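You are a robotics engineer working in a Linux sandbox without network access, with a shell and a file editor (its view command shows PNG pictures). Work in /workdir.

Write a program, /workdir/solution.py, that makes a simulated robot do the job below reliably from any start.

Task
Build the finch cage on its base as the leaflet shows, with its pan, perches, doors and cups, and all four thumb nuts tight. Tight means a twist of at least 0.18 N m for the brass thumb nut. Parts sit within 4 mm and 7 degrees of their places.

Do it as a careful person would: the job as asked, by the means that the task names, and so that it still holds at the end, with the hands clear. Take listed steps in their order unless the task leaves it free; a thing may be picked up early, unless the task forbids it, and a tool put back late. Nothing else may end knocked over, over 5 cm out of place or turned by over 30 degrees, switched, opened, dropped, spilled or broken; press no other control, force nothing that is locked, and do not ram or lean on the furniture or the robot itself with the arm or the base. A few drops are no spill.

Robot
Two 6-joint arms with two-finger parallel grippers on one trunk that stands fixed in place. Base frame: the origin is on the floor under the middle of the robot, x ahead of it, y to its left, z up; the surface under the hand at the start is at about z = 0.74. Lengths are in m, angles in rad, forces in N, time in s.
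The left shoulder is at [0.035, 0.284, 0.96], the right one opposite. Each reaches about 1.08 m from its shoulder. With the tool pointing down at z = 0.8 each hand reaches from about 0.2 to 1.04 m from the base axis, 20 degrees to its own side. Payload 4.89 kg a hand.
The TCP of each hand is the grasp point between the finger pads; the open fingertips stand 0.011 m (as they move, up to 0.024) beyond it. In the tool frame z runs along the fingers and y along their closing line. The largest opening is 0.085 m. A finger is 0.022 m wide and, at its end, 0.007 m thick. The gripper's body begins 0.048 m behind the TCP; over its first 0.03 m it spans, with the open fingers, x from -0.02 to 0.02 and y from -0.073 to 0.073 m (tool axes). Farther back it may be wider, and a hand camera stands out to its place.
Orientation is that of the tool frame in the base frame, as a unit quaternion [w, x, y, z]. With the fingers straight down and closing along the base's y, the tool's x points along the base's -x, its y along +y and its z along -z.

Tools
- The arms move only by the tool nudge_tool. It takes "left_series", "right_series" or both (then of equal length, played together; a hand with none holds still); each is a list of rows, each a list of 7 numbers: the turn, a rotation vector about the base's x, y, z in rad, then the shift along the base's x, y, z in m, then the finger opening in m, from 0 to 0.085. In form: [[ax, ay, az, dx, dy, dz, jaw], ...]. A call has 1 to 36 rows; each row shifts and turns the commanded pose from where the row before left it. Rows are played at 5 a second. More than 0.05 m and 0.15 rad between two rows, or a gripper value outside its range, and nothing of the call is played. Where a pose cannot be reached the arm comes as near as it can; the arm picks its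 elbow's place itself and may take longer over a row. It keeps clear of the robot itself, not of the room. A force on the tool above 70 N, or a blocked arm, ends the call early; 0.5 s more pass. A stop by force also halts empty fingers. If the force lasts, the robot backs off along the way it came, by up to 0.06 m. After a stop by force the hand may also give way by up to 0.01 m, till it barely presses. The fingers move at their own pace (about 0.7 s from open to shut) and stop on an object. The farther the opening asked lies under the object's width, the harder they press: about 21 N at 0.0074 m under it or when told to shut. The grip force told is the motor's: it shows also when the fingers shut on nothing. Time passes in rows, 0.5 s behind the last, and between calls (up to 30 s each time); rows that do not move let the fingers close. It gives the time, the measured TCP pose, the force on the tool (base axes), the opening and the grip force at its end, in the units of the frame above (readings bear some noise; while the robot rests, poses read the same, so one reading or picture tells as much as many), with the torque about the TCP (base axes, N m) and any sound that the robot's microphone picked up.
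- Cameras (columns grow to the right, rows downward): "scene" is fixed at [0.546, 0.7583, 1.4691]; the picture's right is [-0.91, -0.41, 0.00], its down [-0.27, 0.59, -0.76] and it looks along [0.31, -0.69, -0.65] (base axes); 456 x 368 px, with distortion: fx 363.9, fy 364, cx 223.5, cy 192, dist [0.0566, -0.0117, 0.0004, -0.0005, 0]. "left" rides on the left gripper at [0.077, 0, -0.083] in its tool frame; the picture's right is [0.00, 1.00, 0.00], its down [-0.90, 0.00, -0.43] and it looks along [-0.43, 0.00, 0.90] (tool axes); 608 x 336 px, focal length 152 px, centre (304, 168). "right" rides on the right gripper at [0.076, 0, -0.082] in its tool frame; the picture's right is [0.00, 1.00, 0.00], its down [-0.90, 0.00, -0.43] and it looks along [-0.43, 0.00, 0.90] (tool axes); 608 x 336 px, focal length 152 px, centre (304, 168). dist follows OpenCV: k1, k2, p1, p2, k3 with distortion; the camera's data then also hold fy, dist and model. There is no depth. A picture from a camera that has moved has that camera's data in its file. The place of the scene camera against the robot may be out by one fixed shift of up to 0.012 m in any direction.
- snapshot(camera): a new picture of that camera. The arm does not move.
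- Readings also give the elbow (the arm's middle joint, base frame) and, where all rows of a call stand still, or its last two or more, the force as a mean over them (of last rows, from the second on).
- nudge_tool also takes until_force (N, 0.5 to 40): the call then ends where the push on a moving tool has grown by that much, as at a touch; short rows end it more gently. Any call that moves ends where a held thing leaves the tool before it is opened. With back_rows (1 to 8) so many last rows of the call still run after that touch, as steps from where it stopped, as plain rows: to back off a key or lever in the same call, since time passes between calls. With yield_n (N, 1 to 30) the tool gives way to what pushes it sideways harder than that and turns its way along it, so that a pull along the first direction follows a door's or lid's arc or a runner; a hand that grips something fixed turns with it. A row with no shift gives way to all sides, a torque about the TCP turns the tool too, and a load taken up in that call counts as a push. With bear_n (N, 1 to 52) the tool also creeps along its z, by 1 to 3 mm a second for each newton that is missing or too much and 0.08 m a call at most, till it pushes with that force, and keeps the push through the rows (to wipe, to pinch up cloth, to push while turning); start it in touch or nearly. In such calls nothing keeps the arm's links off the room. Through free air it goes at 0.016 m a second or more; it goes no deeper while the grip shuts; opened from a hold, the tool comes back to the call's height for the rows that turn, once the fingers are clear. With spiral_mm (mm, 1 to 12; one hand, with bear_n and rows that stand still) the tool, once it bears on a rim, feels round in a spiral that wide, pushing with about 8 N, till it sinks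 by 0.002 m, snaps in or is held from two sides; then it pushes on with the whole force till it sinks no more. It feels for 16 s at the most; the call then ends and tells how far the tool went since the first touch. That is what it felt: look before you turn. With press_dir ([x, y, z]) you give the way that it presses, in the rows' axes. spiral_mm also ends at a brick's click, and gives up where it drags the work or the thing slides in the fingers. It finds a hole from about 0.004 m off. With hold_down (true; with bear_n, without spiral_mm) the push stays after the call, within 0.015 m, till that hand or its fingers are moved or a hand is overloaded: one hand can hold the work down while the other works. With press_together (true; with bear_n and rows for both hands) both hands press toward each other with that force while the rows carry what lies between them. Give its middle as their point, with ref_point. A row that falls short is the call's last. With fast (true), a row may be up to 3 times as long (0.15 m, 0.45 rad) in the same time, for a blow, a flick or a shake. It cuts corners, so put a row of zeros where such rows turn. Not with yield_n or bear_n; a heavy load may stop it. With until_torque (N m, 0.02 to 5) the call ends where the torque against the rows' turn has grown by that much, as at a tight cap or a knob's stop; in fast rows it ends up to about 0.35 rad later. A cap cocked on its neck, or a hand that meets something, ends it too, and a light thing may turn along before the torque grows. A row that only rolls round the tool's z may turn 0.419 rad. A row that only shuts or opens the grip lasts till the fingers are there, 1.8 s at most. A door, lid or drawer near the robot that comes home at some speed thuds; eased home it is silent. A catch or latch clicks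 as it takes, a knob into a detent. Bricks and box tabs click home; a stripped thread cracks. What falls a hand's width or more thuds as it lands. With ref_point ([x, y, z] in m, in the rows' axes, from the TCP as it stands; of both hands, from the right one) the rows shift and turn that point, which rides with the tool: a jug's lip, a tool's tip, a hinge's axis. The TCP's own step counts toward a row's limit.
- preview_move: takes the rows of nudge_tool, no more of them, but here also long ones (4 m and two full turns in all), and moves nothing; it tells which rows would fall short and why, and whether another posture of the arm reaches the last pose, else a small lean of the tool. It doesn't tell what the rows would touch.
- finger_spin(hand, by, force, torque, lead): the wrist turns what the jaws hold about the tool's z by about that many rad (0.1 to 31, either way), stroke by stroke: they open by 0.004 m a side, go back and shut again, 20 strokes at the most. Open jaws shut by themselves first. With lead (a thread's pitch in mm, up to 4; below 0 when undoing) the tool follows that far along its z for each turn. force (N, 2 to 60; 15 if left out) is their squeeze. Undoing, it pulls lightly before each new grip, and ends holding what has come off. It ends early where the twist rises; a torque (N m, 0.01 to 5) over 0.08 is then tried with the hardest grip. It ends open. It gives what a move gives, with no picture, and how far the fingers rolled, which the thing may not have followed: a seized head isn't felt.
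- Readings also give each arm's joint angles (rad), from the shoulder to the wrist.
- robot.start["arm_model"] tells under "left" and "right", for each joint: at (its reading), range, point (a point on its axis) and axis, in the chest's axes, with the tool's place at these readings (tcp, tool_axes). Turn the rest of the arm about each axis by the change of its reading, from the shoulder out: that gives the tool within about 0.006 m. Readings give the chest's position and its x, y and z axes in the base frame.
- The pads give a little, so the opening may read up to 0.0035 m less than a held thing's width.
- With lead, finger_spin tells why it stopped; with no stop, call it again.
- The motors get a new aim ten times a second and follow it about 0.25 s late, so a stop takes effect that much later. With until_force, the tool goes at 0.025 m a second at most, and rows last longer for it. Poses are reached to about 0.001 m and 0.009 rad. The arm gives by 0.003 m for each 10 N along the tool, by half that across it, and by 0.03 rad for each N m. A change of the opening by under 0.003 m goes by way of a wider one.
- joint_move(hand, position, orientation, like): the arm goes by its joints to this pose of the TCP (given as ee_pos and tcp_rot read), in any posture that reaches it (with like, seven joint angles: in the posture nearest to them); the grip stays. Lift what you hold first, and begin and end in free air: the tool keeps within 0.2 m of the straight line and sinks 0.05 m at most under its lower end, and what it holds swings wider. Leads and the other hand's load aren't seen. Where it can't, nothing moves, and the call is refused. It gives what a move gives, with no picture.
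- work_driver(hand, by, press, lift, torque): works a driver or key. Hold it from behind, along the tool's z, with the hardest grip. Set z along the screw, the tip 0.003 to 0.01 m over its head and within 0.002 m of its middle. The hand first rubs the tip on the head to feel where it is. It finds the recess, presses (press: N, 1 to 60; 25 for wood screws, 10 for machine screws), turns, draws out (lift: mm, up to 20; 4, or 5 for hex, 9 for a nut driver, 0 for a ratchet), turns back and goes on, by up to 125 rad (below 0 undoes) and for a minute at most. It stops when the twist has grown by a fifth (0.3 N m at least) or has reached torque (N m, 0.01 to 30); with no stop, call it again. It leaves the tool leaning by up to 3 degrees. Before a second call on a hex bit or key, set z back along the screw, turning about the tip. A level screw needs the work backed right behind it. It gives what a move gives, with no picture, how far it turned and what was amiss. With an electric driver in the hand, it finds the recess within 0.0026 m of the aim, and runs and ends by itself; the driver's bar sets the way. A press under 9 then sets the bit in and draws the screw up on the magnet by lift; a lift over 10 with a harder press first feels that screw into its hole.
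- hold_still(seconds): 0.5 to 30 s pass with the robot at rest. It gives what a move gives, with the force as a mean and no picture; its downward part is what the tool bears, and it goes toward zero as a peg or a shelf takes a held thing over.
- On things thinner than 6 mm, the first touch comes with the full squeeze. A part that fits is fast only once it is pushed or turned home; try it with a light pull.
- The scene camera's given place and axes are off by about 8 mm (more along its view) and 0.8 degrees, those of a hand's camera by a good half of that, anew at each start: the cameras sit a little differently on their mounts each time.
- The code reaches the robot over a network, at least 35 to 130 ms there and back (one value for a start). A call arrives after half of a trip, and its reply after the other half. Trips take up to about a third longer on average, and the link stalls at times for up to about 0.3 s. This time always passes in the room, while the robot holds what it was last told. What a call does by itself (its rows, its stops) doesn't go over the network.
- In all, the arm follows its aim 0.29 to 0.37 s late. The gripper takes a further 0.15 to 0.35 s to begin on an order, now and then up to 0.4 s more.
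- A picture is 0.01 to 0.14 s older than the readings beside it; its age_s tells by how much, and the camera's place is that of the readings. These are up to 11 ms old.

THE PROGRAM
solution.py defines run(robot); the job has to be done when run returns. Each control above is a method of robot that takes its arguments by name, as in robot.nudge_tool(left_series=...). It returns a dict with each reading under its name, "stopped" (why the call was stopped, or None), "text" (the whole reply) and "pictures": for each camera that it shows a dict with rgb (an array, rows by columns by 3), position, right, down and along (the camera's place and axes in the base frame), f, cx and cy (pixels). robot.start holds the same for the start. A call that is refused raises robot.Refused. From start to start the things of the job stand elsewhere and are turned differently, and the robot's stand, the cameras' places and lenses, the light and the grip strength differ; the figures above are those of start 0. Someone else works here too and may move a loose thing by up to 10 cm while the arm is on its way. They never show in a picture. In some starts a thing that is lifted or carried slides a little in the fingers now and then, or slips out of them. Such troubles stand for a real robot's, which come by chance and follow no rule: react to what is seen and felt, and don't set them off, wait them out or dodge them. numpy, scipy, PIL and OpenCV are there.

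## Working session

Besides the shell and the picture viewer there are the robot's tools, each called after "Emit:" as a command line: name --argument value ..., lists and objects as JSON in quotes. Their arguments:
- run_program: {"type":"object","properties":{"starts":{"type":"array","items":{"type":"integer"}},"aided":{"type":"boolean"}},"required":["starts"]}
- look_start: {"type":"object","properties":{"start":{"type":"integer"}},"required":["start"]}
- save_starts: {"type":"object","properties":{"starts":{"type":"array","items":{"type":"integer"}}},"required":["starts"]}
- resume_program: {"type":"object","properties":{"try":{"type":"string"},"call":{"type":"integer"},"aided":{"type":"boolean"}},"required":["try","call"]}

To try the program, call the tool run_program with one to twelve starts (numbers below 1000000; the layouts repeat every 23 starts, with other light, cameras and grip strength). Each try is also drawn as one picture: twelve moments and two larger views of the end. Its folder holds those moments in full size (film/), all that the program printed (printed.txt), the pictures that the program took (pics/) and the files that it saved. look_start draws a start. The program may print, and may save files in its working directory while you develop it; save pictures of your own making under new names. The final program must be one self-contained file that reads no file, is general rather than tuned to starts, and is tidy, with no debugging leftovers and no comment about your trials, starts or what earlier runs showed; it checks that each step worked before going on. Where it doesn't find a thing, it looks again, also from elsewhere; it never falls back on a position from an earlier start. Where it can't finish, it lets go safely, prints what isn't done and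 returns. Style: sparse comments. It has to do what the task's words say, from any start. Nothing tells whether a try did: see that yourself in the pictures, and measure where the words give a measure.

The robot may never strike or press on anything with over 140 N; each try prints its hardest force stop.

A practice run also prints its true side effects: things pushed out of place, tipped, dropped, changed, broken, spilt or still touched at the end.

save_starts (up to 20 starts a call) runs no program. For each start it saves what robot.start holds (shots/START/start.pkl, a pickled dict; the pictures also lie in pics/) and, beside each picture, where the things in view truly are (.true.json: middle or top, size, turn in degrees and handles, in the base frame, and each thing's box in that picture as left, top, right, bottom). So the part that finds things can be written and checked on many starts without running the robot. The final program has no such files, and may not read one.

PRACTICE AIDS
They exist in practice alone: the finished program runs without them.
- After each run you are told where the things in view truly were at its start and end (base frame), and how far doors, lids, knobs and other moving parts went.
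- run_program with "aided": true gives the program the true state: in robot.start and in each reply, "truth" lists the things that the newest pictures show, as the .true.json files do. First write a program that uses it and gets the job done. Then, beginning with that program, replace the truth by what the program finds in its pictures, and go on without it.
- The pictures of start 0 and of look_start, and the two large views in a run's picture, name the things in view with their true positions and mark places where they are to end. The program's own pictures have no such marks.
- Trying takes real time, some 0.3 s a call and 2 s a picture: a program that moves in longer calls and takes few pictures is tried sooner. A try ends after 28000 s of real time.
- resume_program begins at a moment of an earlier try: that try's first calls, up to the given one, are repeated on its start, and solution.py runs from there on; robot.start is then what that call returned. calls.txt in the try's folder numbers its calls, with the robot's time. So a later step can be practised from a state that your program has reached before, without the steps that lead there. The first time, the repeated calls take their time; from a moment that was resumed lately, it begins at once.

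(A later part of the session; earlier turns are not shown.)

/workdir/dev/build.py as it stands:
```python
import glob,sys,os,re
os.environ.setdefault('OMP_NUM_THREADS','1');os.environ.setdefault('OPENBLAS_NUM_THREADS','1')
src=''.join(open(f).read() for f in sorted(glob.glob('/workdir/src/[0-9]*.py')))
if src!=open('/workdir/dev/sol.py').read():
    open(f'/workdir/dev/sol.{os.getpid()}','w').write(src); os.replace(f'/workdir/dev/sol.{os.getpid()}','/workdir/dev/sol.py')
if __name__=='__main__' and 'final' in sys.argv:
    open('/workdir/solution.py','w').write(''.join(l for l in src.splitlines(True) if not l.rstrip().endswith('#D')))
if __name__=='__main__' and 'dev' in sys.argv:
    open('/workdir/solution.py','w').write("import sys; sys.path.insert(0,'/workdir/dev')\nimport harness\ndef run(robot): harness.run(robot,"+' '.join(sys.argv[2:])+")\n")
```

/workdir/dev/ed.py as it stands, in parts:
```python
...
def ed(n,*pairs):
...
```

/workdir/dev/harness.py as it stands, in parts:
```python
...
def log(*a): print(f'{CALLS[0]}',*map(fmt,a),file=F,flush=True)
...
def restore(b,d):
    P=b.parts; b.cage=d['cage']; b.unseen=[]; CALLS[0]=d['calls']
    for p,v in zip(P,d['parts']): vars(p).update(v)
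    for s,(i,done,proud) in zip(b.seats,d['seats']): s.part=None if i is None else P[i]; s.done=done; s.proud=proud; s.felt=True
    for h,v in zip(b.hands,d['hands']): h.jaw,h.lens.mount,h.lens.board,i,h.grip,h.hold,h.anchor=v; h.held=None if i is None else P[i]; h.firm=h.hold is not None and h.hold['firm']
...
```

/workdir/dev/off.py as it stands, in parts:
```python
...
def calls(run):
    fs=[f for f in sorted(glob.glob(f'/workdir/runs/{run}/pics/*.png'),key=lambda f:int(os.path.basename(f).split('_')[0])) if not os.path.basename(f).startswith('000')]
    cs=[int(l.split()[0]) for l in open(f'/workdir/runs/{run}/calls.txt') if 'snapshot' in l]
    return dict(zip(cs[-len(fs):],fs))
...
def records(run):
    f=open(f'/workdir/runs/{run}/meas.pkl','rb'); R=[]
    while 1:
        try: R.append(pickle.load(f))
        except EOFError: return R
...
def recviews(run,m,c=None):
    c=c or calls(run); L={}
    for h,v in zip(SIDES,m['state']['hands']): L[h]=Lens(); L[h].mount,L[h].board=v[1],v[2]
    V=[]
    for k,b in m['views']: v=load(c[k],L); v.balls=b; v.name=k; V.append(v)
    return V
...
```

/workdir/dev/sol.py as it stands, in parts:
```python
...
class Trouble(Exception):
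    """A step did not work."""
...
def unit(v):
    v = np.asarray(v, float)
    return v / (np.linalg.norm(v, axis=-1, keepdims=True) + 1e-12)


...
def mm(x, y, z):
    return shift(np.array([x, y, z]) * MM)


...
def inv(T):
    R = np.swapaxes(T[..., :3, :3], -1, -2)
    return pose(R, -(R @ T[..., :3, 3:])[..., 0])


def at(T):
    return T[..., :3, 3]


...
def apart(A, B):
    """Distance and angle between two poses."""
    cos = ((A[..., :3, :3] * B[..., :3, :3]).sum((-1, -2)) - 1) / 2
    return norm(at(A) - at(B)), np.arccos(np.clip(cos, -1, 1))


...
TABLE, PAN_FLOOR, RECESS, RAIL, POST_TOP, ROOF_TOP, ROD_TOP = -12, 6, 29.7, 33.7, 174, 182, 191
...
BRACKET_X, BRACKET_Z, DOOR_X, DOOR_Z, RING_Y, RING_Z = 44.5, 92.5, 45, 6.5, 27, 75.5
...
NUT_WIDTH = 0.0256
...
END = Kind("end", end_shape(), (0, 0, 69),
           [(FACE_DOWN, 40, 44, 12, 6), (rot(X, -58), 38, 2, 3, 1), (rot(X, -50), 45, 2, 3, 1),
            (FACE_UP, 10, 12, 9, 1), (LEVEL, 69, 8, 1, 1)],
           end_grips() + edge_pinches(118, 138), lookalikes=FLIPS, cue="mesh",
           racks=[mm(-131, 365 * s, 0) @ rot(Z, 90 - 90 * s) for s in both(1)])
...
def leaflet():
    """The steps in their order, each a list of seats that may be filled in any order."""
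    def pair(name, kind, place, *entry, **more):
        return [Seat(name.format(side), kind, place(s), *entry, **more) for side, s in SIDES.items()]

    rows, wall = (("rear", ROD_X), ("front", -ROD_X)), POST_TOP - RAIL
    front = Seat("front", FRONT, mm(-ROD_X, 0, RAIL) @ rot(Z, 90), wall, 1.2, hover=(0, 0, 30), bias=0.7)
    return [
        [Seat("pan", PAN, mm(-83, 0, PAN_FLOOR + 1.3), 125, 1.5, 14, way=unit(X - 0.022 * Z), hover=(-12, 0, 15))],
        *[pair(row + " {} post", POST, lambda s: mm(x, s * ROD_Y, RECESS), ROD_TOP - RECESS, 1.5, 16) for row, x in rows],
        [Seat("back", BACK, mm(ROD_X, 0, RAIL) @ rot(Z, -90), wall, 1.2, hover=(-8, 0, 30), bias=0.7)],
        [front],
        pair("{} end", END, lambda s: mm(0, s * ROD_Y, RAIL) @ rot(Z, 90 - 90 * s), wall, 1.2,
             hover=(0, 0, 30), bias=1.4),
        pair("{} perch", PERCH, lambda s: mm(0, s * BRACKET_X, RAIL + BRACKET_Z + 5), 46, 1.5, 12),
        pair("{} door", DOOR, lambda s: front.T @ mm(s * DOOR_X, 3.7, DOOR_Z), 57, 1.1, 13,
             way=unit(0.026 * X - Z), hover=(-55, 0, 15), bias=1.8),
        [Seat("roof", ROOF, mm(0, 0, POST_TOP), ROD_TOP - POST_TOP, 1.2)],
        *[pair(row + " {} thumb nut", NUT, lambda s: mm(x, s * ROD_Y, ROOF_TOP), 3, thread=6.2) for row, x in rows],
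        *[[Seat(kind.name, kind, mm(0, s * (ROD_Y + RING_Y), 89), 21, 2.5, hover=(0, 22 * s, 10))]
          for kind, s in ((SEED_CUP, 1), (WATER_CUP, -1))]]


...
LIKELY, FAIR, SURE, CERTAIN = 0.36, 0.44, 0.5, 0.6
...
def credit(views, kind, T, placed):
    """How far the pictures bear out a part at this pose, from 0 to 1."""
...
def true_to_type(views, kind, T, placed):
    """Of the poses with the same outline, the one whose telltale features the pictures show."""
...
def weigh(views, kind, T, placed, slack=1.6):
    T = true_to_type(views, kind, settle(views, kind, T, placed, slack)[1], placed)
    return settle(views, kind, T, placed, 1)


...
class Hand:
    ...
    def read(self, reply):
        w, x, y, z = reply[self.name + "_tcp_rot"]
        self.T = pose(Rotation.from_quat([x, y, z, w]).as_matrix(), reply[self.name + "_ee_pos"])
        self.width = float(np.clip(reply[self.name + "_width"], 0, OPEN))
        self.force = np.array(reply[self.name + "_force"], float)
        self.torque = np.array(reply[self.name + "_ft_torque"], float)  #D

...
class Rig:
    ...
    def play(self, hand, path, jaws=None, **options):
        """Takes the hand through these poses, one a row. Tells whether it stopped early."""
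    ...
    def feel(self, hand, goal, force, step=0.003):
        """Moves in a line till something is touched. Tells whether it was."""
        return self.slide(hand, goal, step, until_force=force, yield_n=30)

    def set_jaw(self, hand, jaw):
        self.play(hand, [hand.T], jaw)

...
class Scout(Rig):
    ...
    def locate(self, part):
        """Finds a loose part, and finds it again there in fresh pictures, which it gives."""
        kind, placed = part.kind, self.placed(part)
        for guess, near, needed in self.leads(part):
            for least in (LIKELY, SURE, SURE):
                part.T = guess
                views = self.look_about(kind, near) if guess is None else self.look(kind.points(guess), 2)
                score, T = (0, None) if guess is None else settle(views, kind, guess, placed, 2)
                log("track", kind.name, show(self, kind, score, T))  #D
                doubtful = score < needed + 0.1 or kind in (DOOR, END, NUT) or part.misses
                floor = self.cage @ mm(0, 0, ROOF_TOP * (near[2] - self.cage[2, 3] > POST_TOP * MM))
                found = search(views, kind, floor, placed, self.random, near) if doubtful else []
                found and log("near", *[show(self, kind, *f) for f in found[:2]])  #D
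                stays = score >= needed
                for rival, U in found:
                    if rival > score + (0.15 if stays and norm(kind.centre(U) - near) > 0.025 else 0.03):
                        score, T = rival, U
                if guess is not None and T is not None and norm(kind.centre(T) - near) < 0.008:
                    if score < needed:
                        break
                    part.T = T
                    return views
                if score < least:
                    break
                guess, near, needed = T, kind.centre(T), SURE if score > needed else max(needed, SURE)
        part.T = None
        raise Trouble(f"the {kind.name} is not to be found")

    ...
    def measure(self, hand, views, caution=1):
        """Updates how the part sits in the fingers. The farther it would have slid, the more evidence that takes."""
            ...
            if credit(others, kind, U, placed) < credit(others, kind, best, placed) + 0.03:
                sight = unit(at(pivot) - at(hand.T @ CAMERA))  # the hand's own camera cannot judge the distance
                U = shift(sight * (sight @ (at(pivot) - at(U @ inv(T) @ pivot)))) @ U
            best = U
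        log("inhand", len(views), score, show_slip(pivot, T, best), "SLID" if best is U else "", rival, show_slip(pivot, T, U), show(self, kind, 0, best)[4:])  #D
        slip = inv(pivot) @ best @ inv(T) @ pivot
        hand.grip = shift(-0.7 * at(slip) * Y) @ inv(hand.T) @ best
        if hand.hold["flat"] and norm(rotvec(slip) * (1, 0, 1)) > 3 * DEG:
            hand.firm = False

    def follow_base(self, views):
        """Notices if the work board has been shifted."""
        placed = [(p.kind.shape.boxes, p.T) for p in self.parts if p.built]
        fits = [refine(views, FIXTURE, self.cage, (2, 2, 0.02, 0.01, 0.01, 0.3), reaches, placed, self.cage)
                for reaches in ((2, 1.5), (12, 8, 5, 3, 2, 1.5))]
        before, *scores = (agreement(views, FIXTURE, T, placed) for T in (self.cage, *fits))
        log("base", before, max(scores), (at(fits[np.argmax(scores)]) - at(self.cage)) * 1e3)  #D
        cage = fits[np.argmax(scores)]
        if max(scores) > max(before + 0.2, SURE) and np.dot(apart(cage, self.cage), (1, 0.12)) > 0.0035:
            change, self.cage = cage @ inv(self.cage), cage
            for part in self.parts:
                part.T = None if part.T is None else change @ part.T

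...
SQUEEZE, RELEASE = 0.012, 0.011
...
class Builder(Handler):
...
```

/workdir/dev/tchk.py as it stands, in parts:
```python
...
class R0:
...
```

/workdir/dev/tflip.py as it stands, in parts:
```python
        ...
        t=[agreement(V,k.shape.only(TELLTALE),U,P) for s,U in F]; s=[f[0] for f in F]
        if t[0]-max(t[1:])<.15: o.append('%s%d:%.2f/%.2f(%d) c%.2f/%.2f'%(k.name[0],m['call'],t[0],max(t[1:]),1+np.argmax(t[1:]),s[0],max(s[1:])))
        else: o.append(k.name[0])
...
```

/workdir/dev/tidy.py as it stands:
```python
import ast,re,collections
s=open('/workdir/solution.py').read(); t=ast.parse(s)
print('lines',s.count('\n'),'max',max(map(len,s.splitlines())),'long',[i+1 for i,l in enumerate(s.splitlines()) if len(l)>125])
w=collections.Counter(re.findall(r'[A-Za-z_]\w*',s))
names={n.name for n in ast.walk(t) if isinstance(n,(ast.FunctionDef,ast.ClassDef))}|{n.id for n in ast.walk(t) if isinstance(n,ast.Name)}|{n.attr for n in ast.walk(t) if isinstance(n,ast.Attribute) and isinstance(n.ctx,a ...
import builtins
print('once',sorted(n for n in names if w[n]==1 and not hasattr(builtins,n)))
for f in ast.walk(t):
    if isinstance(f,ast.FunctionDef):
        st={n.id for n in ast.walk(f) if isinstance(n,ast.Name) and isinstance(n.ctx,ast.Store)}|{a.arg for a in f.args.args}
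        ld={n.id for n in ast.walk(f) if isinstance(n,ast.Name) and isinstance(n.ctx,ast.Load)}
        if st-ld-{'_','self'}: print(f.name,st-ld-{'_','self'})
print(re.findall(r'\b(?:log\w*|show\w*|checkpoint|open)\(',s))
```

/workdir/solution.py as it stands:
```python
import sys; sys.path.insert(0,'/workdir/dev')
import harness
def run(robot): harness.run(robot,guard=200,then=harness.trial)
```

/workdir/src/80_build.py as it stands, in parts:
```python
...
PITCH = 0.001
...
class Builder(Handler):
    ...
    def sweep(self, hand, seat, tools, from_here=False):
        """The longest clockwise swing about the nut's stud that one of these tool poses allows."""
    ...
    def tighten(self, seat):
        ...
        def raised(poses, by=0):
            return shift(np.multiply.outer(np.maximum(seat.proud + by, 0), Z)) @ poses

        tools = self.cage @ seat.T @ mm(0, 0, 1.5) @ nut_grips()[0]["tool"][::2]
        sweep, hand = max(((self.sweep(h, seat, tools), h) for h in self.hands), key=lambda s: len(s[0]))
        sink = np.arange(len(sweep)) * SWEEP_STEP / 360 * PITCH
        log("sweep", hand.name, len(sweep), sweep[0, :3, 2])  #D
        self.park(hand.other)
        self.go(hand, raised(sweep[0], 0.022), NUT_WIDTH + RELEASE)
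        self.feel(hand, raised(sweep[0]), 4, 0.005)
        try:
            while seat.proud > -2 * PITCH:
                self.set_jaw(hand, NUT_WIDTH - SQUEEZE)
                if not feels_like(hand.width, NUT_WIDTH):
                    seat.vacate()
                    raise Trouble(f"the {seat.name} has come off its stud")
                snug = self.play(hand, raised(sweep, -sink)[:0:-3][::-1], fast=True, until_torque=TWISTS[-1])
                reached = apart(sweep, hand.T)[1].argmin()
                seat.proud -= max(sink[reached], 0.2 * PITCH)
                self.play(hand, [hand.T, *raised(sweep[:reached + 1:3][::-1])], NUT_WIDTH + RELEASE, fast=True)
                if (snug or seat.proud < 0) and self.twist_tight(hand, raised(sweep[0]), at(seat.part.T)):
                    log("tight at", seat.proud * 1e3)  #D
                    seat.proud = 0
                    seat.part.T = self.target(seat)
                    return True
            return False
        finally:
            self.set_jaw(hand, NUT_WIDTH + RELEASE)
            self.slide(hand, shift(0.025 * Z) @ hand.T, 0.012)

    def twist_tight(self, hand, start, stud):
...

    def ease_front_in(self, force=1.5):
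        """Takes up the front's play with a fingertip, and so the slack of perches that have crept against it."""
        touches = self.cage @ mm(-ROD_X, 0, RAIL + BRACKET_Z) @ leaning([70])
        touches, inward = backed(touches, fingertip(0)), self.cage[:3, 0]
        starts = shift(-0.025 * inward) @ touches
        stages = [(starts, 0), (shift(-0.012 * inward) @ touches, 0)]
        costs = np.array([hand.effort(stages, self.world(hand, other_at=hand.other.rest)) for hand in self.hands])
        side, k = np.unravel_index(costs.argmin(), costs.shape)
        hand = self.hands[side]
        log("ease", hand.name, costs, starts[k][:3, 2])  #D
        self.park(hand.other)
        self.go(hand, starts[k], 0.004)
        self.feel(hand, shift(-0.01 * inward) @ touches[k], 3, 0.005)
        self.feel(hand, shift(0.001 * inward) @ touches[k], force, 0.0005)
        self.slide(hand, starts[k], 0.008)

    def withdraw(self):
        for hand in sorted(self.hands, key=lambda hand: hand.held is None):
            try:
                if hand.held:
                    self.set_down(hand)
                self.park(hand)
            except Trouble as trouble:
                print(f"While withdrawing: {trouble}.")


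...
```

```bash
cd /workdir; cat src/50_rig.py; cat /tmp/trialt.py; sed -n 1,121p dev/harness.py
```

```text
# ---------------------------------------------------------------- moving

OPEN, AJAR = 0.085, 0.06
ROW_STEP, ROW_SWING = 0.046, 0.14
MARGIN = 0.018
REST = shift((0.62, 0.38, 1.06)) @ leaning(15)
TRUNK = np.array([[0, 0, 0.9, 0.18, 0.22, 0.9, 0]])


class Hand:
    def __init__(self, name):
        self.name, self.side = name, SIDES[name]
        self.rest = mirrored(REST, self.side)
        self.jaw, self.lens = OPEN, Lens()
        self.other = None
        self.held = self.hold = None  # the part and the grip with which it was taken
        self.firm = False
        self.grip = self.anchor = None  # its pose in the tool frame: as last seen, and as taken

    def read(self, reply):
        w, x, y, z = reply[self.name + "_tcp_rot"]
        self.T = pose(Rotation.from_quat([x, y, z, w]).as_matrix(), reply[self.name + "_ee_pos"])
        self.width = float(np.clip(reply[self.name + "_width"], 0, OPEN))
        self.force = np.array(reply[self.name + "_force"], float)
        self.torque = np.array(reply[self.name + "_ft_torque"], float)  #D

    def body(self, T, jaws):
        return np.concatenate([gripper_balls(T, jaws), arm_balls(self.side, T)], -2)

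    def balls(self, T, jaw=None):
        """The arm, the gripper and its load at these poses."""
        body = self.body(T, self.width if jaw is None else jaw)
        return np.concatenate([body, moved_balls(T @ self.grip, self.held.kind.balls)], -2) if self.held else body

    def strain(self, T, reserve=1):
        """How near the arm is to its limits at these poses; infinite beyond them."""
        q, spare, joints = solve_arm(self.side, T)
        to_limit = np.minimum(q - JOINT_LOW, JOINT_HIGH - q).min(-1)
        forearm = ARM_MIX[:7] @ joints
        tool = carry(T, np.array([[0, 0, 0], [0, 0, -0.09], [0.06, 0, -0.09], [0, 0, -0.18]]))
        folded = norm(forearm[..., None, :] - tool[..., None, :, :]).min((-1, -2)) < 0.11 + 0.01 * reserve
        cost = 0.004 / np.maximum(spare, 0.004) + 0.04 / (np.maximum(to_limit, 0) + 0.04)
        within = (spare > max(0.001 + 0.006 * reserve, -0.004)) & (to_limit > 0.025 * reserve)
        return np.where(within & ~folded, cost, np.inf)

    def reaches(self, T):
        """Whether these poses lie within the arm's limits, or no farther beyond them than it stands now."""
        reserve = next((r for r in np.arange(0, -8, -0.25) if np.isfinite(self.strain(self.T, r))), 0)
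        return np.isfinite(self.strain(T, 1.2 * reserve))

    def effort(self, stages, world, reserve=1):
        """The cost of passing through stages of (poses, openings); infinite where the hand does not fit."""
        cost, room = self.strain(stages[0][0], reserve), np.full(stages[0][0].shape[:-2], 0.03)
        for poses, _ in stages[1:]:
            live = np.isfinite(cost)
            cost[live] = np.maximum(cost[live], self.strain(poses[live], reserve))
        for poses, jaws in stages:
            live = np.isfinite(cost) & (room > 0)
            if live.any():
                balls = self.body(poses[live], np.broadcast_to(jaws, live.shape)[live])
                room[live] = np.minimum(room[live], spare_room(world.gaps(balls), reserve))
        return np.where(room > 0, cost + 0.004 / np.maximum(room, 0.001), np.inf)


def paced(path):
    """Picks rows from a finely divided path, starting and ending gently."""
    dist, angle = apart(path[:-1], path[1:])
    progress = np.r_[0, np.cumsum(np.maximum(dist / ROW_STEP, angle / ROW_SWING))]
    n = int(np.ceil(progress[-1] + 1))
    speed = np.minimum(1, 0.5 + np.minimum(np.arange(n), np.arange(n)[::-1]))
    rows = []
    for i in np.interp(np.cumsum(speed) / speed.sum() * progress[-1], progress, np.arange(len(path))):
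        k = min(int(i), len(path) - 2)
        A, B = path[k], path[k + 1]
        rows.append(pose((turn((i - k) * rotvec(B @ inv(A))) @ A)[:3, :3], at(A) + (i - k) * (at(B) - at(A))))
    return np.array(rows)


def route(hand, goal, jaw, world, random, margin=MARGIN):
    """Rows that take the hand to the goal through free air, or None."""
    ends = np.array([hand.T, goal])

    def leg(A, B):
        a, b = solve_arm(hand.side, np.array([A, B]))[0]
        count = 3 + int(abs(a - b) @ (0.9, 0.9, 0.6, 0.4, 0.4, 0.15) / 0.025)
        return np.array([A, *tool_pose(hand.side, np.linspace(a, b, count)[1:-1]), B])

    near_ends = hand.balls(ends, jaw)
    at_ends = world.gaps(near_ends, margin)

    def clear(poses):
        balls = hand.balls(poses, jaw)
        moved = norm(balls[:, None, :, :3] - near_ends[:, :, :3])
        least = np.minimum(0.7 * at_ends, at_ends - 0.001).min(1)[:, None]
        needed = np.minimum((least + 0.16 * moved).min(1), margin)
        return hand.reaches(poses) & (world.gaps(balls, margin) >= needed).all(1)

    direct = leg(*ends)
    if clear(direct[1:]).all():
        return paced(direct)
    anchors = direct[[0, len(direct) // 2, -1]]
    stops = [shift(up * Z) @ backed(anchors, back) for up, back in grid((0, 0.04, 0.1, 0.18), (0, 0.04, 0.1))[1:]]
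    strays = shift(random.uniform((-0.2, -0.12, 0), (0.03, 0.12, 0.22), (12, 1, 3))) @ anchors
    stops = np.concatenate([*stops, *strays, [hand.rest, shift(0.1 * Z) @ hand.rest]])
    stops = np.concatenate([ends, stops[clear(stops)]])
    joints = solve_arm(hand.side, stops)[0]
    cost = cdist(at(stops), at(stops)) + 0.15 * cdist(joints, joints) + 0.03
    legs = {}
    for _ in range(400):
        after = dijkstra(cost, indices=1, return_predecessors=True)[1]
        if after[0] < 0:
            break
        chain = [0]
        while chain[-1] != 1:
            chain.append(after[chain[-1]])
        for a, b in itertools.pairwise(chain):
            if (a, b) not in legs:
                legs[a, b] = leg(stops[a], stops[b])
                if not clear(legs[a, b][1:]).all():
                    cost[a, b] = cost[b, a] = np.inf
                    break
        else:
            return np.concatenate([paced(legs[pair]) for pair in itertools.pairwise(chain)])
    return route(hand, goal, jaw, world, random, MARGIN / 2) if margin == MARGIN else None


def viewpoints(hand, points, eyes, world, screens):
    """The worth and the tool pose of looks past the screens that add to the looks from eyes, best first."""
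    centre = (points.min(0) + points.max(0)) / 2
    heading, dip, far, roll = grid(range(-160, 161, 20), (15, 30, 45, 60, 80), (1, 1.25, 1.55, 2), (0, -60, 60)).T
    aim = leaning(90 - dip, heading) @ rot(Z, roll)
    sight, distance = aim[:, :3, 2], far * max(0.125, 1.6 * norm(points - centre).max())
    places = centre - sight * distance[:, None]
    tools = shift(places) @ aim @ rot(Y, 7) @ shift(-at(CAMERA))
    face = np.sqrt(((sight @ np.linalg.inv(np.cov(points.T) + 0.012**2 * np.eye(3))) * sight).sum(1))
    travel = abs(solve_arm(hand.side, tools)[0] - solve_arm(hand.side, hand.T)[0]).max(1)
    worth = face / face.max() * np.where(dip < 20, 0.7, 1) / far / (1 + 0.2 * travel + 0.3 * hand.strain(tools))
    for eye in eyes:
        worth *= np.clip(norm(np.cross(sight, unit(centre - eye))) / 0.85, 0.05, 1)
    ways = []
    for batch in np.array_split(np.argsort(-worth), 32):
        if worth[batch[0]] > max([way[0] for way in ways], default=0):
            gaps = [world.gaps(hand.body(tools[batch], jaw)).min(1) for jaw in (hand.width, AJAR)]
            for k in batch[np.minimum(*gaps) > MARGIN + 0.002]:
                ways.append((worth[k] * (1 - screens.hide(places[k], points).mean()) ** 2, tools[k]))
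    return sorted([way for way in ways if way[0] > 0], key=lambda way: -way[0])


class Rig:
    """The two arms and their cameras among the things that they have to keep clear of."""

    def __init__(self, robot):
        self.robot = robot
        self.hands = left, right = Hand("left"), Hand("right")
        left.other, right.other = right, left
        self.cage = None
        self.unseen = [(np.array([[1, 0, 0.7, 0.45, 0.9, 0.2, 0]]), np.eye(4))]  # where unfound things may stand
        self.parts = [Part(kind) for kind, count in KIT.items() for _ in range(count)]
        self.random = np.random.default_rng(0)
        for hand in self.hands:
            hand.read(robot.start)

    def placed(self, *without):
        skip = [*without, *(hand.held for hand in self.hands)]
        fixed = [] if self.cage is None else [(FIXTURE.boxes, self.cage), (LEAFLET.boxes, self.cage @ LEAFLET_POSE)]
        return fixed + [(p.kind.shape.boxes, p.T) for p in self.parts if p.T is not None and p not in skip]

    def world(self, hand, *without, other_at=None):
        other = hand.other
        placed = [(TRUNK, np.eye(4)), *self.unseen, *self.placed(*without)]
        return Solids(placed, other.balls(other.T if other_at is None else other_at))

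    def play(self, hand, path, jaws=None, **options):
        """Takes the hand through these poses, one a row. Tells whether it stopped early."""
        path = np.array([hand.T, *path])
        jaws = np.clip(np.broadcast_to(hand.jaw if jaws is None else jaws, len(path) - 1), 0, OPEN)
        series = np.c_[rotvec(path[1:] @ inv(path[:-1])), np.diff(at(path), axis=0), jaws].round(7)
        hand.jaw = float(jaws[-1])
        for rows in np.array_split(series, -(-len(series) // 36)):
            try:
                reply = self.robot.nudge_tool(**{hand.name + "_series": rows.tolist()}, **options)
            except self.robot.Refused as refusal:
                raise Trouble(f"a move was refused ({refusal})") from refusal
            for each in self.hands:
                each.read(reply)
            if reply["stopped"]:
                break
        log_move(self, hand, path, reply, options)  #D
        for each in self.hands:
            if each.held and not feels_like(each.width, each.hold["width"]):
                part, each.held = each.held, None
                part.T, part.fell_from = None, part.kind.centre(each.T @ each.grip)
                self.set_jaw(each, each.width + RELEASE)
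                raise Trouble(f"the {part.kind.name} slipped out of the fingers")
        return bool(reply["stopped"])

    def travel(self, hand, goal, jaw=None):
        """Moves through free air if there is a way, with the narrower of the two openings meanwhile."""
        jaw = hand.jaw if jaw is None else jaw
        rows = route(hand, goal, hand.width if hand.held else min(jaw, hand.jaw), self.world(hand), self.random)
        if rows is None:
            return False
        rows = [hand.T] * int(jaw < hand.jaw) + [*rows, rows[-1]]
        stopped = self.play(hand, rows, [min(jaw, hand.jaw)] * (len(rows) - 1) + [jaw])
        dist, angle = apart(hand.T, goal)
        if stopped or dist > 0.01 or angle > 0.06:
            raise Trouble(f"the {hand.name} hand was held up on its way")
        return True

    def go(self, hand, goal, jaw=None):
        if not self.travel(hand, goal, jaw):
            if hand.other.held or not (self.travel(hand.other, hand.other.rest) and self.travel(hand, goal, jaw)):
                raise Trouble(f"the {hand.name} hand has no free way")

    def park(self, hand):
        if apart(hand.T, hand.rest)[0] > 0.012:
            self.go(hand, hand.rest)

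    def slide(self, hand, goal, step=0.02, **options):
        """Moves in a line, as far as the arm reaches."""
        path = between(hand.T, goal, step, 0.08)
        return self.play(hand, path[:max(1, np.cumprod(hand.reaches(path)).sum())], **options)

    def feel(self, hand, goal, force, step=0.003):
        """Moves in a line till something is touched. Tells whether it was."""
        return self.slide(hand, goal, step, until_force=force, yield_n=30)

    def set_jaw(self, hand, jaw):
        self.play(hand, [hand.T], jaw)

    def snap(self, hand):
        picture = self.robot.snapshot(camera=hand.name)["pictures"][hand.name]
        return View(picture, hand.lens, np.vstack([h.body(h.T, h.width) for h in self.hands]))

    def aim(self, hand, points, eyes=(), other_at=None):
        """Sends the hand to look at the points. Tells whether it found a place to do so."""
        screens = Solids(self.placed(), hand.other.body(hand.other.T, hand.other.width))
        ways = viewpoints(hand, points, eyes, self.world(hand, other_at=other_at), screens)
        return any(self.travel(hand, tool, AJAR) for _, tool in ways[:6:2])

    def look(self, points, count):
        side = np.sign(carry(inv(self.cage), points)[:, 1].mean() + self.cage[1, 3] / 2 + 1e-6)
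        views = []
        for hand in sorted(self.hands, key=lambda hand: hand.side != side):
            if len(views) < count:
                self.park(hand.other)
            while len(views) < count and self.aim(hand, points, [at(view.T) for view in views]):
                views.append(self.snap(hand))
        return views


def feels_like(opening, width):
    return opening > max(width - 0.005, 0.2 * width)
import sys; sys.path.insert(0,'/workdir/dev')
from fake import *
nt=Fake.nudge_tool
def n2(s,**kw):
    r=nt(s,**kw)
    for h in SIDES:
        if abs(r[h+'_width']-.0136)<.001: r[h+'_width']=s.state[h+'_width']=NUT_WIDTH
    return r
Fake.nudge_tool=n2
for st in (36,41):
    os.chdir(f'/tmp/x_start{st}'); harness.F=open('log.txt','w'); b=make(st%23); harness.QUIET=False; harness.DONE[0]=-1
    first=[g for g in b.steps if g[0].kind not in (NUT,SEED_CUP,WATER_CUP)]; skip(b,sum(first,[]))
    def t(seat,b=b): b.fake.turned=0; return Builder.tighten(b,seat)
    b.tighten=t
    harness.trial(b)
# development wrapper: logging, checkpoints, resume
import build,sol,pickle,glob,time,os,traceback
from sol import *
cv2.setNumThreads(1)
F=None; NOW=[0.0]; CALLS=[0]; QUIET=False
def fmt(a):
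    if isinstance(a,(float,np.floating)): return f'{a:.2f}'
    if isinstance(a,np.ndarray): return fmt(float(a)) if a.ndim==0 else '['+' '.join(f'{v:.1f}' for v in a.ravel())+']'
    return str(a)
def log(*a): print(f'{CALLS[0]}',*map(fmt,a),file=F,flush=True)
def log_move(s,h,path,rep,opt):
    if QUIET: return
    C=s.cage if s.cage is not None else np.eye(4)
    extra=[l[:160] for l in rep.get('text','').split('\n') if l and not l.startswith(('hardest','left_','right_','chest','time_s','left joints','right joints','stopped','head pan'))]
    st=rep['stopped']; st='' if not st else 'F!' if 'force on the tool changed' in st else 'T!' if 'torque grew' in st else 'STOP '+st[15:100]
    log('  mv',f"{NOW[0]:.0f}s",h.name[0],len(path)-1,''.join(k[0]+k[-5:][0]+str(v) for k,v in opt.items() if k!='yield_n'),at(inv(C)@h.T)*1e3,'e',(at(h.T)-at(path[-1]))*1e3,apart(h.T,path[-1])[1]/DEG,'F',h.force,f'w{h.width*1e3:.1f}',st,*['NOTE '+e for e in extra])
    if h.held and TRUTH:
        D=[t for t in TRUTH if h.held.kind.name.split()[0] in t['name'].split() and t.get('centre')]; m=boxmid(h.held.kind,h.T@h.grip)
        if D:
            c=carry(inv(h.T),np.array([min(D,key=lambda t:norm(m-t['centre']))['centre']]))[0]*1e3; k=(id(h.held),h.name)
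            if INH.get('k')==k and 2.2<norm(c-INH['c'])<40: log('MOVED in hand',c-INH['c'],'down is',-h.T[2,:3]); INH['c']=c
            if INH.get('k')!=k and norm(carry(h.T,c[None]*MM)[0]-m)<.02 and len(path)>3: INH.update(k=k,c=c)
    if h.held and not INH.get('f') : INH['f']=1; log('gripforce',rep[h.name+'_gripper_force'])
TRUTH=[]; INH={}
def boxmid(kind,T):
    B=kind.shape.boxes; return carry(T,((B[:,:3]-B[:,3:6]).min(0)+(B[:,:3]+B[:,3:6]).max(0))[None]/2)[0]
def err(kind,T):
    D=[boxmid(kind,T)-t['centre'] for t in TRUTH if kind.name.split()[0] in t['name'].split() and t.get('centre')]
    return 'E'+str((min(D,key=norm)*1e3).round().astype(int).tolist()) if D else ''
def show_slip(pivot,T,U):
    D=inv(pivot)@U@inv(T)@pivot; return fmt(np.r_[at(D)*1e3,rotvec(D)/DEG])
def log_measure(s,h,views):
    if not QUIET: pickle.dump(dict(call=CALLS[0],hand=h.name,T=h.T,width=h.width,views=[(v.call,v.balls) for v in views],state=state(s),truth=list(TRUTH)),open('meas.pkl','ab'))
_snap=Rig.snap
def snap(s,h):
    v=_snap(s,h); v.call=CALLS[0]; return v
Rig.snap=snap
def show(s,kind,score,T): return '-' if T is None else f"{score:.2f}{(kind.centre(inv(s.cage)@T)*1e3).round().astype(int).tolist()}t{np.arccos(min(1,T[2,2]))/DEG:.0f}{err(kind,T)}".replace(' ','')
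def show_grip(s,g,T): return f"at{fmt(at(g['held'])*1e3)} z{fmt(g['held'][:3,2])} skew{apart(g['tool'],g['held'])[1]/DEG:.0f} open{g['opening']*1e3:.0f} world z{fmt((T@g['tool'])[:3,2])} x{fmt((T@g['tool'])[:3,0])}"
class Enough(BaseException): pass
UNTIL=[None]; LIMIT=[1e9]; DONE=[-1]; GUARD=[130]
def state(b):
    P=b.parts; ix=lambda p: None if p is None else P.index(p)
    return dict(calls=CALLS[0],cage=b.cage,parts=[{k:v for k,v in vars(p).items() if k!='kind'} for p in P],seats=[(ix(s.part),s.done,s.proud) for s in b.seats],
        hands=[(h.jaw,h.lens.mount,h.lens.board,ix(h.held),h.grip,h.hold,h.anchor) for h in b.hands])
def restore(b,d):
    P=b.parts; b.cage=d['cage']; b.unseen=[]; CALLS[0]=d['calls']
    for p,v in zip(P,d['parts']): vars(p).update(v)
    for s,(i,done,proud) in zip(b.seats,d['seats']): s.part=None if i is None else P[i]; s.done=done; s.proud=proud; s.felt=True
    for h,v in zip(b.hands,d['hands']): h.jaw,h.lens.mount,h.lens.board,i,h.grip,h.hold,h.anchor=v; h.held=None if i is None else P[i]; h.firm=h.hold is not None and h.hold['firm']
CK={}
def key(b): return (round(NOW[0],1),*np.r_[at(b.hands[0].T),at(b.hands[1].T)].round(3))
def checkpoint(b,seats):
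    log('==',seats[0].name,f'{NOW[0]:.0f}s cpu{time.process_time():.0f}',time.strftime('%H:%M'))
    if not QUIET:
        CK[CALLS[0]]=(key(b),state(b)); pickle.dump(CK,open('ck.pkl','wb'))
    if sum(s.done for s in b.seats)>DONE[0] and not QUIET: DONE[0]=sum(s.done for s in b.seats); LIMIT[0]=CALLS[0]+GUARD[0]+90*(seats[0].kind is NUT)
    if UNTIL[0] and UNTIL[0] in seats[0].name: raise Enough
for n in ('log','log_measure','show_slip','log_move','show','show_grip','checkpoint'): setattr(sol,n,globals()[n])
class Spy:
    def __init__(s,r): s.r=r; s.start=dict(r.start); s.Refused=r.Refused
    def __getattr__(s,n):
        def call(**kw):
            CALLS[0]+=1; rep=getattr(s.r,n)(**kw); NOW[0]=rep.get('time_s',NOW[0])
            if CALLS[0]>LIMIT[0]: log('GUARD'); raise Enough
            if rep.get('truth'): TRUTH[:]=rep['truth']; print(CALLS[0],[(t['name'],t.get('centre'),t.get('yaw'),t.get('tilt')) for t in rep['truth']],file=open('truth.txt','a'))
            return rep
        return call
def shorten(b,quick):
    tighten=b.tighten
    def short(seat):
        play=b.play
        if quick==1 and sum(s.done for s in b.seats if s.thread)==3: return tighten(seat)
        n=[0]
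        def p(*a,**k):
            r=play(*a,**k)
            if k.get('fast') and k.get('until_torque'): n[0]+=1; return n[0]>1
            return r
        b.play=p; b.twist_tight=lambda *a: True
        try: tighten(seat)
        finally: b.play=play; del b.twist_tight
        seat.proud=.0052; seat.part.T=b.target(seat); return True
    b.tighten=short
def butter(b,names):
    # practice only: opens the fingers during a carry, to exercise the recovery
    names=list(names); play=b.play; r=np.random.default_rng(len(os.getcwd())+int(os.getcwd().split('start')[-1]))
    def p(h,path,jaws=None,**k):
        n=[n for n in names if h.held and n in h.held.kind.name and not h.other.held and not k and jaws is not None and len(path)>6]
        if not n or getattr(h.held,'dropped',0): return play(h,path,jaws,**k)
        names.remove(n[0]); h.held.dropped=1; i=int(r.uniform(.15,.6)*len(path)); j=h.jaw; LIMIT[0]+=80
        log('DROP',n[0],i,len(path)); play(h,path[:i+2],[j]*i+[h.width+.012]*2)
        return play(h,[h.T],j)
    b.play=p
def onward(b):
    for step in list(b.steps):
        b.steps=[step]
        try: b.build()
        except (Trouble,Enough) as t:
            log('GIVEUP',t); LIMIT[0]=CALLS[0]+GUARD[0]
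            if step[0].kind in (POST,BACK,FRONT,ROOF) or UNTIL[0] and UNTIL[0] in step[0].name: raise
            b.withdraw()
def run(robot,until=None,resume=None,then=None,guard=130,quick=False,drops=None):
    global F
    F=open('log.txt','w'); UNTIL[0]=until; GUARD[0]=guard; robot=Spy(robot)
    if resume and 'left_ee_pos' not in robot.start: robot.start=robot.hold_still(seconds=0.5); extra=1
    else: extra=0
    b=Builder(robot)
    if quick: shorten(b,quick)
    if drops: butter(b,drops[int(os.getcwd().split('start')[-1])].split()); then=then or onward
    try:
        try:
            if resume: restore(b,pickle.load(open(f'/workdir/runs/{resume[0]}/ck.pkl','rb'))[resume[1]][1]); CALLS[0]+=extra
            else: b.survey()
            if then: then(b)
            else: b.build()
        except Trouble as t: log('GIVEUP',t)
        b.withdraw()
    except Enough: pass
    except Exception: log('CRASH',traceback.format_exc())
    import resource
    log('END',f'{NOW[0]:.0f}s cpu{time.process_time():.0f} mem{resource.getrusage(0).ru_maxrss//1024}','missing',[s.name for s in b.seats if not s.done][:2])
```

```bash
cd /workdir/dev; cat ed.py; cat > /tmp/e1.py <<'EOF'
import sys; sys.path.insert(0,'/workdir/dev')
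from ed import ed
s=open('/workdir/src/80_build.py').read()
a=s.index('    def ease_front_in'); b=s.index('    def withdraw')
open('/workdir/src/80_build.py','w').write(s[:a]+s[b:])
ed(80,('''        self.feel(hand, raised(sweep[0]), 4, 0.005)
        try:
            while seat.proud > -2 * PITCH:
                self.set_jaw(hand, NUT_WIDTH - SQUEEZE)
''','''        self.feel(hand, raised(sweep[0]), 4, 0.005)
        start = hand.T
        try:
            while seat.proud > -2 * PITCH:
                self.play(hand, [start] * 3, [hand.jaw, hand.jaw, NUT_WIDTH - SQUEEZE], yield_n=30)
'''),
('''raised(sweep, -sink)[:0:-3][::-1], fast=True, until_torque''','''raised(sweep, -sink), yield_n=30, until_torque'''),
('''                if (snug or seat.proud < 0) and self.twist_tight(hand, raised(sweep[0]), at(seat.part.T)):
''','''                start = raised(sweep[0])
                if (snug or seat.proud < 0) and self.twist_tight(hand, start, at(seat.part.T)):
'''))
ed(42,('''lambda s: mm(0, s * BRACKET_X, RAIL + BRACKET_Z + 5), 46, 1.5, 12),''','''lambda s: mm(1, s * BRACKET_X, RAIL + BRACKET_Z + 5), 46, 1.5, 12,
             way=unit(0.022 * X - Z)),'''))
ed(60,('''                    part.T = T
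                    return views
''','''                    part.T = weigh(views, kind, T, placed)[1] if kind is END else T
                    return views
'''),
('''            hand.firm = False

''','''            hand.firm = False
        if kind is END and len(views) > 1:
            self.check_side(hand, views)

    def check_side(self, hand, views):
        """Makes sure that the held part is not a turned likeness of what it was taken for."""
        kind, T, placed = hand.held.kind, hand.T @ hand.grip, self.placed()
        turned = true_to_type(views, kind, T, placed)
        log("side", credit(views, kind, T, placed), credit(views, kind, turned, placed))  #D
        if credit(views, kind, turned, placed) > max(credit(views, kind, T, placed) + 0.02, SURE):
            hand.grip, hand.anchor = np.array([hand.grip, hand.anchor]) @ inv(T) @ turned
            raise Trouble(f"the {kind.name} is held the other way round")

'''))
EOF
python3 /tmp/e1.py; python3 build.py; cat tchk.py | head -40; ls /workdir/runs | tail -30; grep -n "track end\|inhand\|pick end\|put .* end\|check .* end\|meet" /workdir/runs/032_start13/log.txt | sed -n 1,60p | cut -c1-170
```

```text
import glob
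def ed(n,*pairs):
    f=glob.glob(f'/workdir/src/{n}_*.py')[0]; s=open(f).read()
    for p in pairs:
        if len(p)==2:
            assert s.count(p[0])>=1,('missing',p[0][:60]); assert s.count(p[0])==1,('many',p[0][:60]); s=s.replace(p[0],p[1])
        else:
            a=s.index(p[0]); b=s.index(p[1],a+1) if p[1] else len(s); s=s[:a]+p[2]+s[b:]
    open(f,'w').write(s)
from off import *
import harness,re
class R0:
    start=pickle.load(open('/workdir/shots/0/start.pkl','rb')); Refused=RuntimeError
harness.QUIET=True; harness.F=open('/dev/null','w')
def checks(run):
    c=calls(run); ck=pickle.load(open(f'/workdir/runs/{run}/ck.pkl','rb'))
    for l in open(f'/workdir/runs/{run}/log.txt'):
        m=re.match(r'(\d+) check ([a-z ]+) \d',l)
        if not m: continue
        n=int(m[1]); later=[k for k in ck if k>=n]
        b=Builder(R0); harness.restore(b,ck[min(later) if later else max(ck)][1]); seat=[s for s in b.seats if s.name==m[2]][0]
        if seat.part is None: seat.part=[p for p in b.parts if p.kind is seat.kind and not p.built][0]
        V=[load(c[k],{h.name:h.lens for h in b.hands},.04) for k in sorted(k for k in c if k<=n)[-2:]]
        if V[0].hand!=V[1].hand:
            for v,w in (V,V[::-1]):
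                B=np.vstack([v.balls,gripper_balls(w.tool,.04),arm_balls(SIDES[w.hand],w.tool)]); v.balls=B[carry(inv(v.given),B[:,:3])[:,2]>0]
        yield n,b,seat,V,l.split('E')[-1].strip()
if __name__=='__main__':
  for run in sys.argv[1:]:
    for n,b,seat,V,E in checks(run):
        kind,T=seat.kind,b.target(seat); P=b.placed(seat.part); piv=shift(kind.centre(T))
        s,U=fit(V,kind,T,P,kind.play,piv,3); R=[r for r in rival_fits(V,kind,T,P,2*kind.play*[1,1,1,.5,.5,.5],piv,b.random) if norm(kind.centre(r[1])-kind.centre(T))>.004]
        r,W=max(R,key=lambda r:r[0]) if R else (0,T)
        if r>s-.03 or s<.45: print(run[-2:],n,seat.name,'%.2f'%s,((kind.centre(U)-kind.centre(T))*1e3).round(1),'rival %.2f'%r,((kind.centre(W)-kind.centre(T))*1e3).round(1),'E',E,flush=True)
024_start46
025_start47
025_start55
025_start56
025_start65
026_start55
027_start49
027_start50
027_start51
027_start61
028_start122
028_start152
028_start178
028_start98
029_start205
029_start238
029_start265
029_start292
030_start205
030_start238
030_start265
030_start61
031_start317
031_start342
031_start381
031_start393
032_start13
032_start18
032_start36
032_start41
82:113 inhand 2 0.71 [-0.5 -1.0 0.4 0.1 -0.2 -0.2]  0.72 [-0.6 -1.3 0.5 0.1 -0.3 -0.4] [-167,-1,36]t1E[0,-1,0]
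108:136 inhand 2 0.65 [-0.2 0.1 -0.1 -0.0 0.0 -0.0]  0.65 [-0.5 0.1 0.1 -0.0 0.2 0.0] [64,100,285]t0E[0,-1,-1]
134:159 inhand 2 0.49 [-15.0 -1.4 19.2 0.0 -0.8 0.4] SLID 0.66 [-15.0 -1.4 19.2 0.0 -0.8 0.4] [63,-98,261]t1E[-2,2,-6]
141:165 inhand 2 0.46 [-14.7 -1.3 19.6 0.0 -0.8 0.4] SLID 0.65 [-14.7 -1.3 19.6 0.0 -0.8 0.4] [65,-100,267]t0E[-2,2,-6]
167:187 inhand 2 0.63 [1.2 -0.8 2.6 -0.6 0.1 -0.1] SLID 0.73 [1.2 -0.8 2.6 -0.6 0.1 -0.1] [-64,100,282]t1E[0,-1,-3]
192:208 inhand 2 0.68 [0.4 -1.2 -2.0 0.0 -1.1 -0.0] SLID 0.79 [0.4 -1.2 -2.0 0.0 -1.1 -0.0] [-66,-102,286]t1E[0,-1,-1]
217:229 inhand 2 0.58 [-0.4 -1.4 0.3 0.1 -0.0 -0.1]  0.60 [-0.2 -1.4 1.2 0.0 -0.1 -0.1] [58,-1,275]t0E[0,0,0]
242:250 inhand 2 0.61 [-0.1 -0.9 0.7 -0.1 0.2 0.1]  0.63 [-0.1 -0.8 1.0 -0.0 0.2 0.1] [-63,0,273]t0E[1,-1,-1]
257:263 track end 0.71[-143,357,38]t58E[0,-1,0]
259:263 pick end left 0.67 at[-5.1 0.0 142.7] z[0.4 0.0 -0.9] skew0 open21 world z[0.7 0.5 -0.5] x[0.5 -0.9 -0.2]
266:268 put left end left tool z [0.4 0.0 -0.9] x [-0.9 -0.0 -0.4]
270:272 inhand 2 0.47 [1.2 -1.1 5.3 0.4 0.6 -0.1] SLID 0.67 [1.2 -1.1 5.3 0.4 0.6 -0.1] [0,99,267]t1E[0,-2,-1]
280:280 check left end 0.82 [-0.4 -0.1 -0.4] [-0.2 0.1 -0.1] [0,100,103]t0E[1,-1,-1]
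285:285 track end 0.38[-216,-450,34]t89E[-3,3,8]
289:289 track end 0.56[-212,-450,28]t90E[-28,-11,34]
291:289 pick end right 5.40 at[-63.7 0.0 74.1] z[0.9 0.0 -0.4] skew0 open21 world z[-0.5 -0.6 -0.6] x[0.6 -0.7 0.2]
298:295 meet [-222.4 -51.4 118.1] [0.7 0.7 -0.1] at[9.5 0.0 141.0] z[-0.7 0.0 -0.7] skew0 open21 world z[0.0 -0.6 -0.8] x[0.8 0.5 -0.4]
301:299 inhand 2 0.47 [0.5 -0.6 -3.3 0.1 0.4 0.3] SLID 0.61 [0.5 -0.6 -3.3 0.1 0.4 0.3] [-186,-3,130]t33E[-31,26,-23]
302:299 meet [-221.4 -51.3 118.5] [0.7 0.7 -0.1] at[9.5 0.0 141.0] z[-0.7 0.0 -0.7] skew0 open21 world z[-0.0 -0.7 -0.8] x[0.8 0.5 -0.4]
304:302 inhand 3 0.49 [0.6 0.1 -2.9 0.1 0.3 0.6] SLID 0.57 [0.6 0.1 -2.9 0.1 0.3 0.6] [-186,-2,129]t33E[-31,26,-22]
310:307 put right end left tool z [0.7 0.0 -0.7] x [-0.7 -0.0 -0.7]
313:311 inhand 2 0.46 [3.3 -0.8 0.7 0.1 -0.1 -0.0] SLID 0.55 [3.3 -0.8 0.7 0.1 -0.1 -0.0] [-2,-101,270]t0E[-1,-47,-2]
324:320 check right end 0.56 [0.1 -1.2 -0.7] [0.2 0.0 0.7] [0,-100,103]t0E[-1,-47,-1]
328:325 check right end 0.55 [0.9 -1.4 -0.7] [0.4 0.1 0.2] [0,-100,103]t0E[-1,-47,-1]
343:338 inhand 2 0.67 [0.3 -2.3 -0.4 0.1 0.0 0.1] SLID 0.74 [0.3 -2.3 -0.4 0.1 0.0 0.1] [0,-46,200]t15E[-1,-2,0]
368:359 inhand 2 0.57 [0.1 -1.6 -0.7 -0.0 -1.0 -0.0] SLID 0.62 [0.1 -1.6 -0.7 -0.0 -1.0 -0.0] [0,43,200]t30E[1,-2,0]
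391:376 meet [-187.7 10.7 135.6] [0.3 -0.8 -0.5] at[0.0 29.1 53.5] z[0.0 -0.7 -0.7] skew0 open28 world z[0.5 0.9 -0.1] x[0.6 -0.4 -0.6]
395:380 inhand 2 0.50 [1.7 -0.1 1.4 1.1 -3.9 0.3] SLID 0.58 [1.7 -0.1 1.4 1.1 -3.9 0.3] [-186,-2,130]t59E[1,1,0]
396:380 meet [-182.6 13.0 134.9] [-0.1 -0.9 -0.5] at[0.0 29.1 53.5] z[0.0 -0.7 -0.7] skew0 open28 world z[0.5 0.8 -0.3] x[0.3 -0.5 -0.8]
400:385 inhand 2 0.47 [2.6 -0.2 2.6 0.4 -5.5 0.0] SLID 0.68 [2.6 -0.2 2.6 0.4 -5.5 0.0] [-184,-2,131]t35E[0,-1,0]
401:385 meet [-181.2 12.9 135.4] [-0.1 -0.9 -0.5] at[0.0 29.1 53.5] z[0.0 -0.7 -0.7] skew0 open28 world z[0.5 0.8 -0.3] x[0.3 -0.5 -0.8]
403:387 inhand 3 0.62 [2.6 -0.1 2.2 0.4 -5.7 -0.2] SLID 0.72 [2.6 -0.1 2.2 0.4 -5.7 -0.2] [-184,-1,131]t35E[0,0,0]
412:396 inhand 2 0.57 [0.6 -1.2 1.4 0.5 -0.5 0.3] SLID 0.62 [0.6 -1.2 1.4 0.5 -0.5 0.3] [-125,43,141]t0E[-1,-2,-2]
437:415 meet [-183.9 10.0 135.3] [-0.1 -0.9 -0.5] at[0.0 29.1 53.5] z[0.0 -0.7 -0.7] skew0 open28 world z[0.4 0.9 -0.2] x[0.3 -0.3 -0.9]
440:419 inhand 2 0.72 [0.5 -0.2 1.1 0.1 1.2 -0.0]  0.73 [0.6 -0.2 1.3 0.4 1.1 -0.0] [-186,-2,130]t41E[0,0,-1]
441:419 meet [-184.2 9.7 134.9] [-0.1 -0.9 -0.5] at[0.0 29.1 53.5] z[0.0 -0.7 -0.7] skew0 open28 world z[0.4 0.9 -0.2] x[0.3 -0.4 -0.9]
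443:421 inhand 3 0.70 [0.1 -0.2 1.1 -0.2 1.6 -0.0]  0.72 [0.2 -0.2 1.3 0.1 1.3 -0.2] [-185,-2,129]t40E[0,0,-1]
452:430 inhand 2 0.61 [-0.5 -0.2 1.4 0.0 -0.2 -0.0] SLID 0.65 [-0.5 -0.2 1.4 0.0 -0.2 -0.0] [-125,-46,142]t0E[0,-1,0]
478:452 inhand 2 0.71 [-0.3 -0.8 -0.7 -0.3 -0.1 -0.1]  0.70 [-0.3 -0.8 -0.7 -0.2 -0.1 -0.1] [1,0,221]t0E[0,-1,0]
504:472 inhand 1 0.83 [0.3 -0.4 0.2 0.0 -0.0 -0.0]  0.84 [-0.1 -0.4 0.8 0.0 -0.5 -0.0] [65,99,222]t0
597:557 inhand 1 0.85 [0.4 -0.7 0.3 0.0 0.1 0.0]  0.84 [-0.1 -0.7 1.1 0.0 0.4 0.0] [-65,99,222]t0
```

```bash
cd /workdir/dev; cat > tside.py <<'EOF'
from tchk import *
import sol
for run in sys.argv[1:]:
    run=os.path.basename(run); o=[]
    try: c=calls(run); R=list(records(run))
    except Exception: continue
    for m in R:
        if len(m['views'])<2: continue
        b=Builder(R0)
        try: harness.restore(b,m['state'])
        except Exception as e: break
        h=[h for h in b.hands if h.name==m['hand']][0]; h.T,h.width,h.firm=m['T'],m['width'],True; k=h.held.kind
        if k is not END: continue
        V=recviews(run,m,c); sol.log=lambda *a: a[0]=='side' and o.append('%d:%.2f/%.2f'%(m['call'],a[1],a[2]))
        try: b.measure(h,V)
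        except Trouble as t:
            o.append('FLIP')
            try: b.measure(h,V)
            except Trouble: o.append('AGAIN')
        else:
            # would a flipped belief be put right?
            g=h.grip; r=''
            for f in END.lookalikes[1:]:
                h.grip=h.anchor=g@f
                try: b.check_side(h,V); r+='-'
                except Trouble: r+='+' if apart(h.grip,g)[1]<.1 else '?'
                o.pop()
            o[-1]+=r
    print(run[1:3]+run[9:].rjust(4),*[x.replace('0.','.') for x in o],flush=True)
EOF
time python3 tside.py ../runs/032_* ../runs/030_* ../runs/027_* ../runs/025_* ../runs/024_* ../runs/023_* 2>&1 | cut -c1-220
```

```text
32  13 272:.60/.60+++ 299:.61/.73 FLIP 299:.73/.73 302:.56/.68 FLIP 302:.67/.67 311:.51/.54 FLIP 311:.56/.56
32  18 220:.69/.69+++ 243:.58/.58+++
32  36 275:.62/.62+++ 298:.66/.66+++
32  41 218:.64/.64+++ 241:.62/.62+++
30 205 221:.61/.61+++ 243:.65/.65+++
30 238 216:.59/.59+++ 237:.67/.67+++
30 265 229:.68/.68+++ 250:.70/.70+++
30  61 288:.62/.62+++ 309:.67/.67+++
27  49 228:.63/.63+++ 249:.63/.63+++
27  50 218:.59/.59+++ 239:.64/.64+++
27  51 235:.66/.66+++ 258:.68/.68+++
27  61 305:.62/.62+++ 327:.62/.62+++
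25  47 248:.55/.55+++ 270:.59/.59+++ 272:.64/.64+++ 281:.62/.62+++
25  55 279:.58/.58+++ 302:.68/.68+++
25  56 262:.63/.63+++ 284:.63/.63+++
25  65 271:.65/.65+++ 292:.63/.63+++ 294:.61/.61+++ 303:.72/.72+++ 305:.71/.71+++ 314:.63/.63+++
24  36 219:.65/.65+++ 242:.65/.65+++
24  42 472:.68/.68+++ 494:.56/.56+++ 496:.56/.56+++ 505:.68/.68+++ 507:.70/.70+++ 516:.53/.53+++
24  45 216:.65/.65+++ 237:.64/.64+++
24  46 218:.65/.65+++ 240:.54/.54+++
23  25 407:.62/.62+++ 428:.62/.62+++
23  34 216:.68/.68+++ 237:.70/.70+++
23  38
real	1m0.274s
user	0m59.088s
sys	0m1.136s
```

```bash
cd /workdir; python3 dev/build.py final; python3 dev/tidy.py; cd dev; time python3 fuzz.py 2 18 20 2>&1 | tail -8 | cut -c1-250; cd ..; wc solution.py; grep -n "#D\|log(\|harness\|open(" solution.py; head -30 solution.py
```

```text
lines 2206 max 123 long []
once []
['log(', 'shown(', 'shown(', 'shown(', 'shown(', 'shown(', 'shown(', 'shows(', 'shows(', 'shows(']
18 cpu25
20 cpu27
  2206  14096 108691 solution.py
400:        self.tones = np.log(evenly_sharp(self.rgb.astype(np.float32)) + 40) @ TONES.T
"""Builds the finch cage in the leaflet's order: pan, posts, back and front, ends,
perches, doors, roof, thumb nuts, cups.

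Poses are 4x4 matrices in metres; the parts' shapes are written in millimetres.
"""
import contextlib
import functools
import itertools

import cv2
import numpy as np
from scipy.sparse.csgraph import dijkstra
from scipy.spatial.distance import cdist
from scipy.spatial.transform import Rotation

MM = 0.001
DEG = np.pi / 180
MM_DEG = np.repeat([MM, DEG], 3)
X, Y, Z = np.eye(3)
SIDES = {"left": 1, "right": -1}


class Trouble(Exception):
    """A step did not work."""


# ---------------------------------------------------------------- poses

def unit(v):
    v = np.asarray(v, float)
real	0m52.296s
user	0m51.359s
sys	0m0.919s
```

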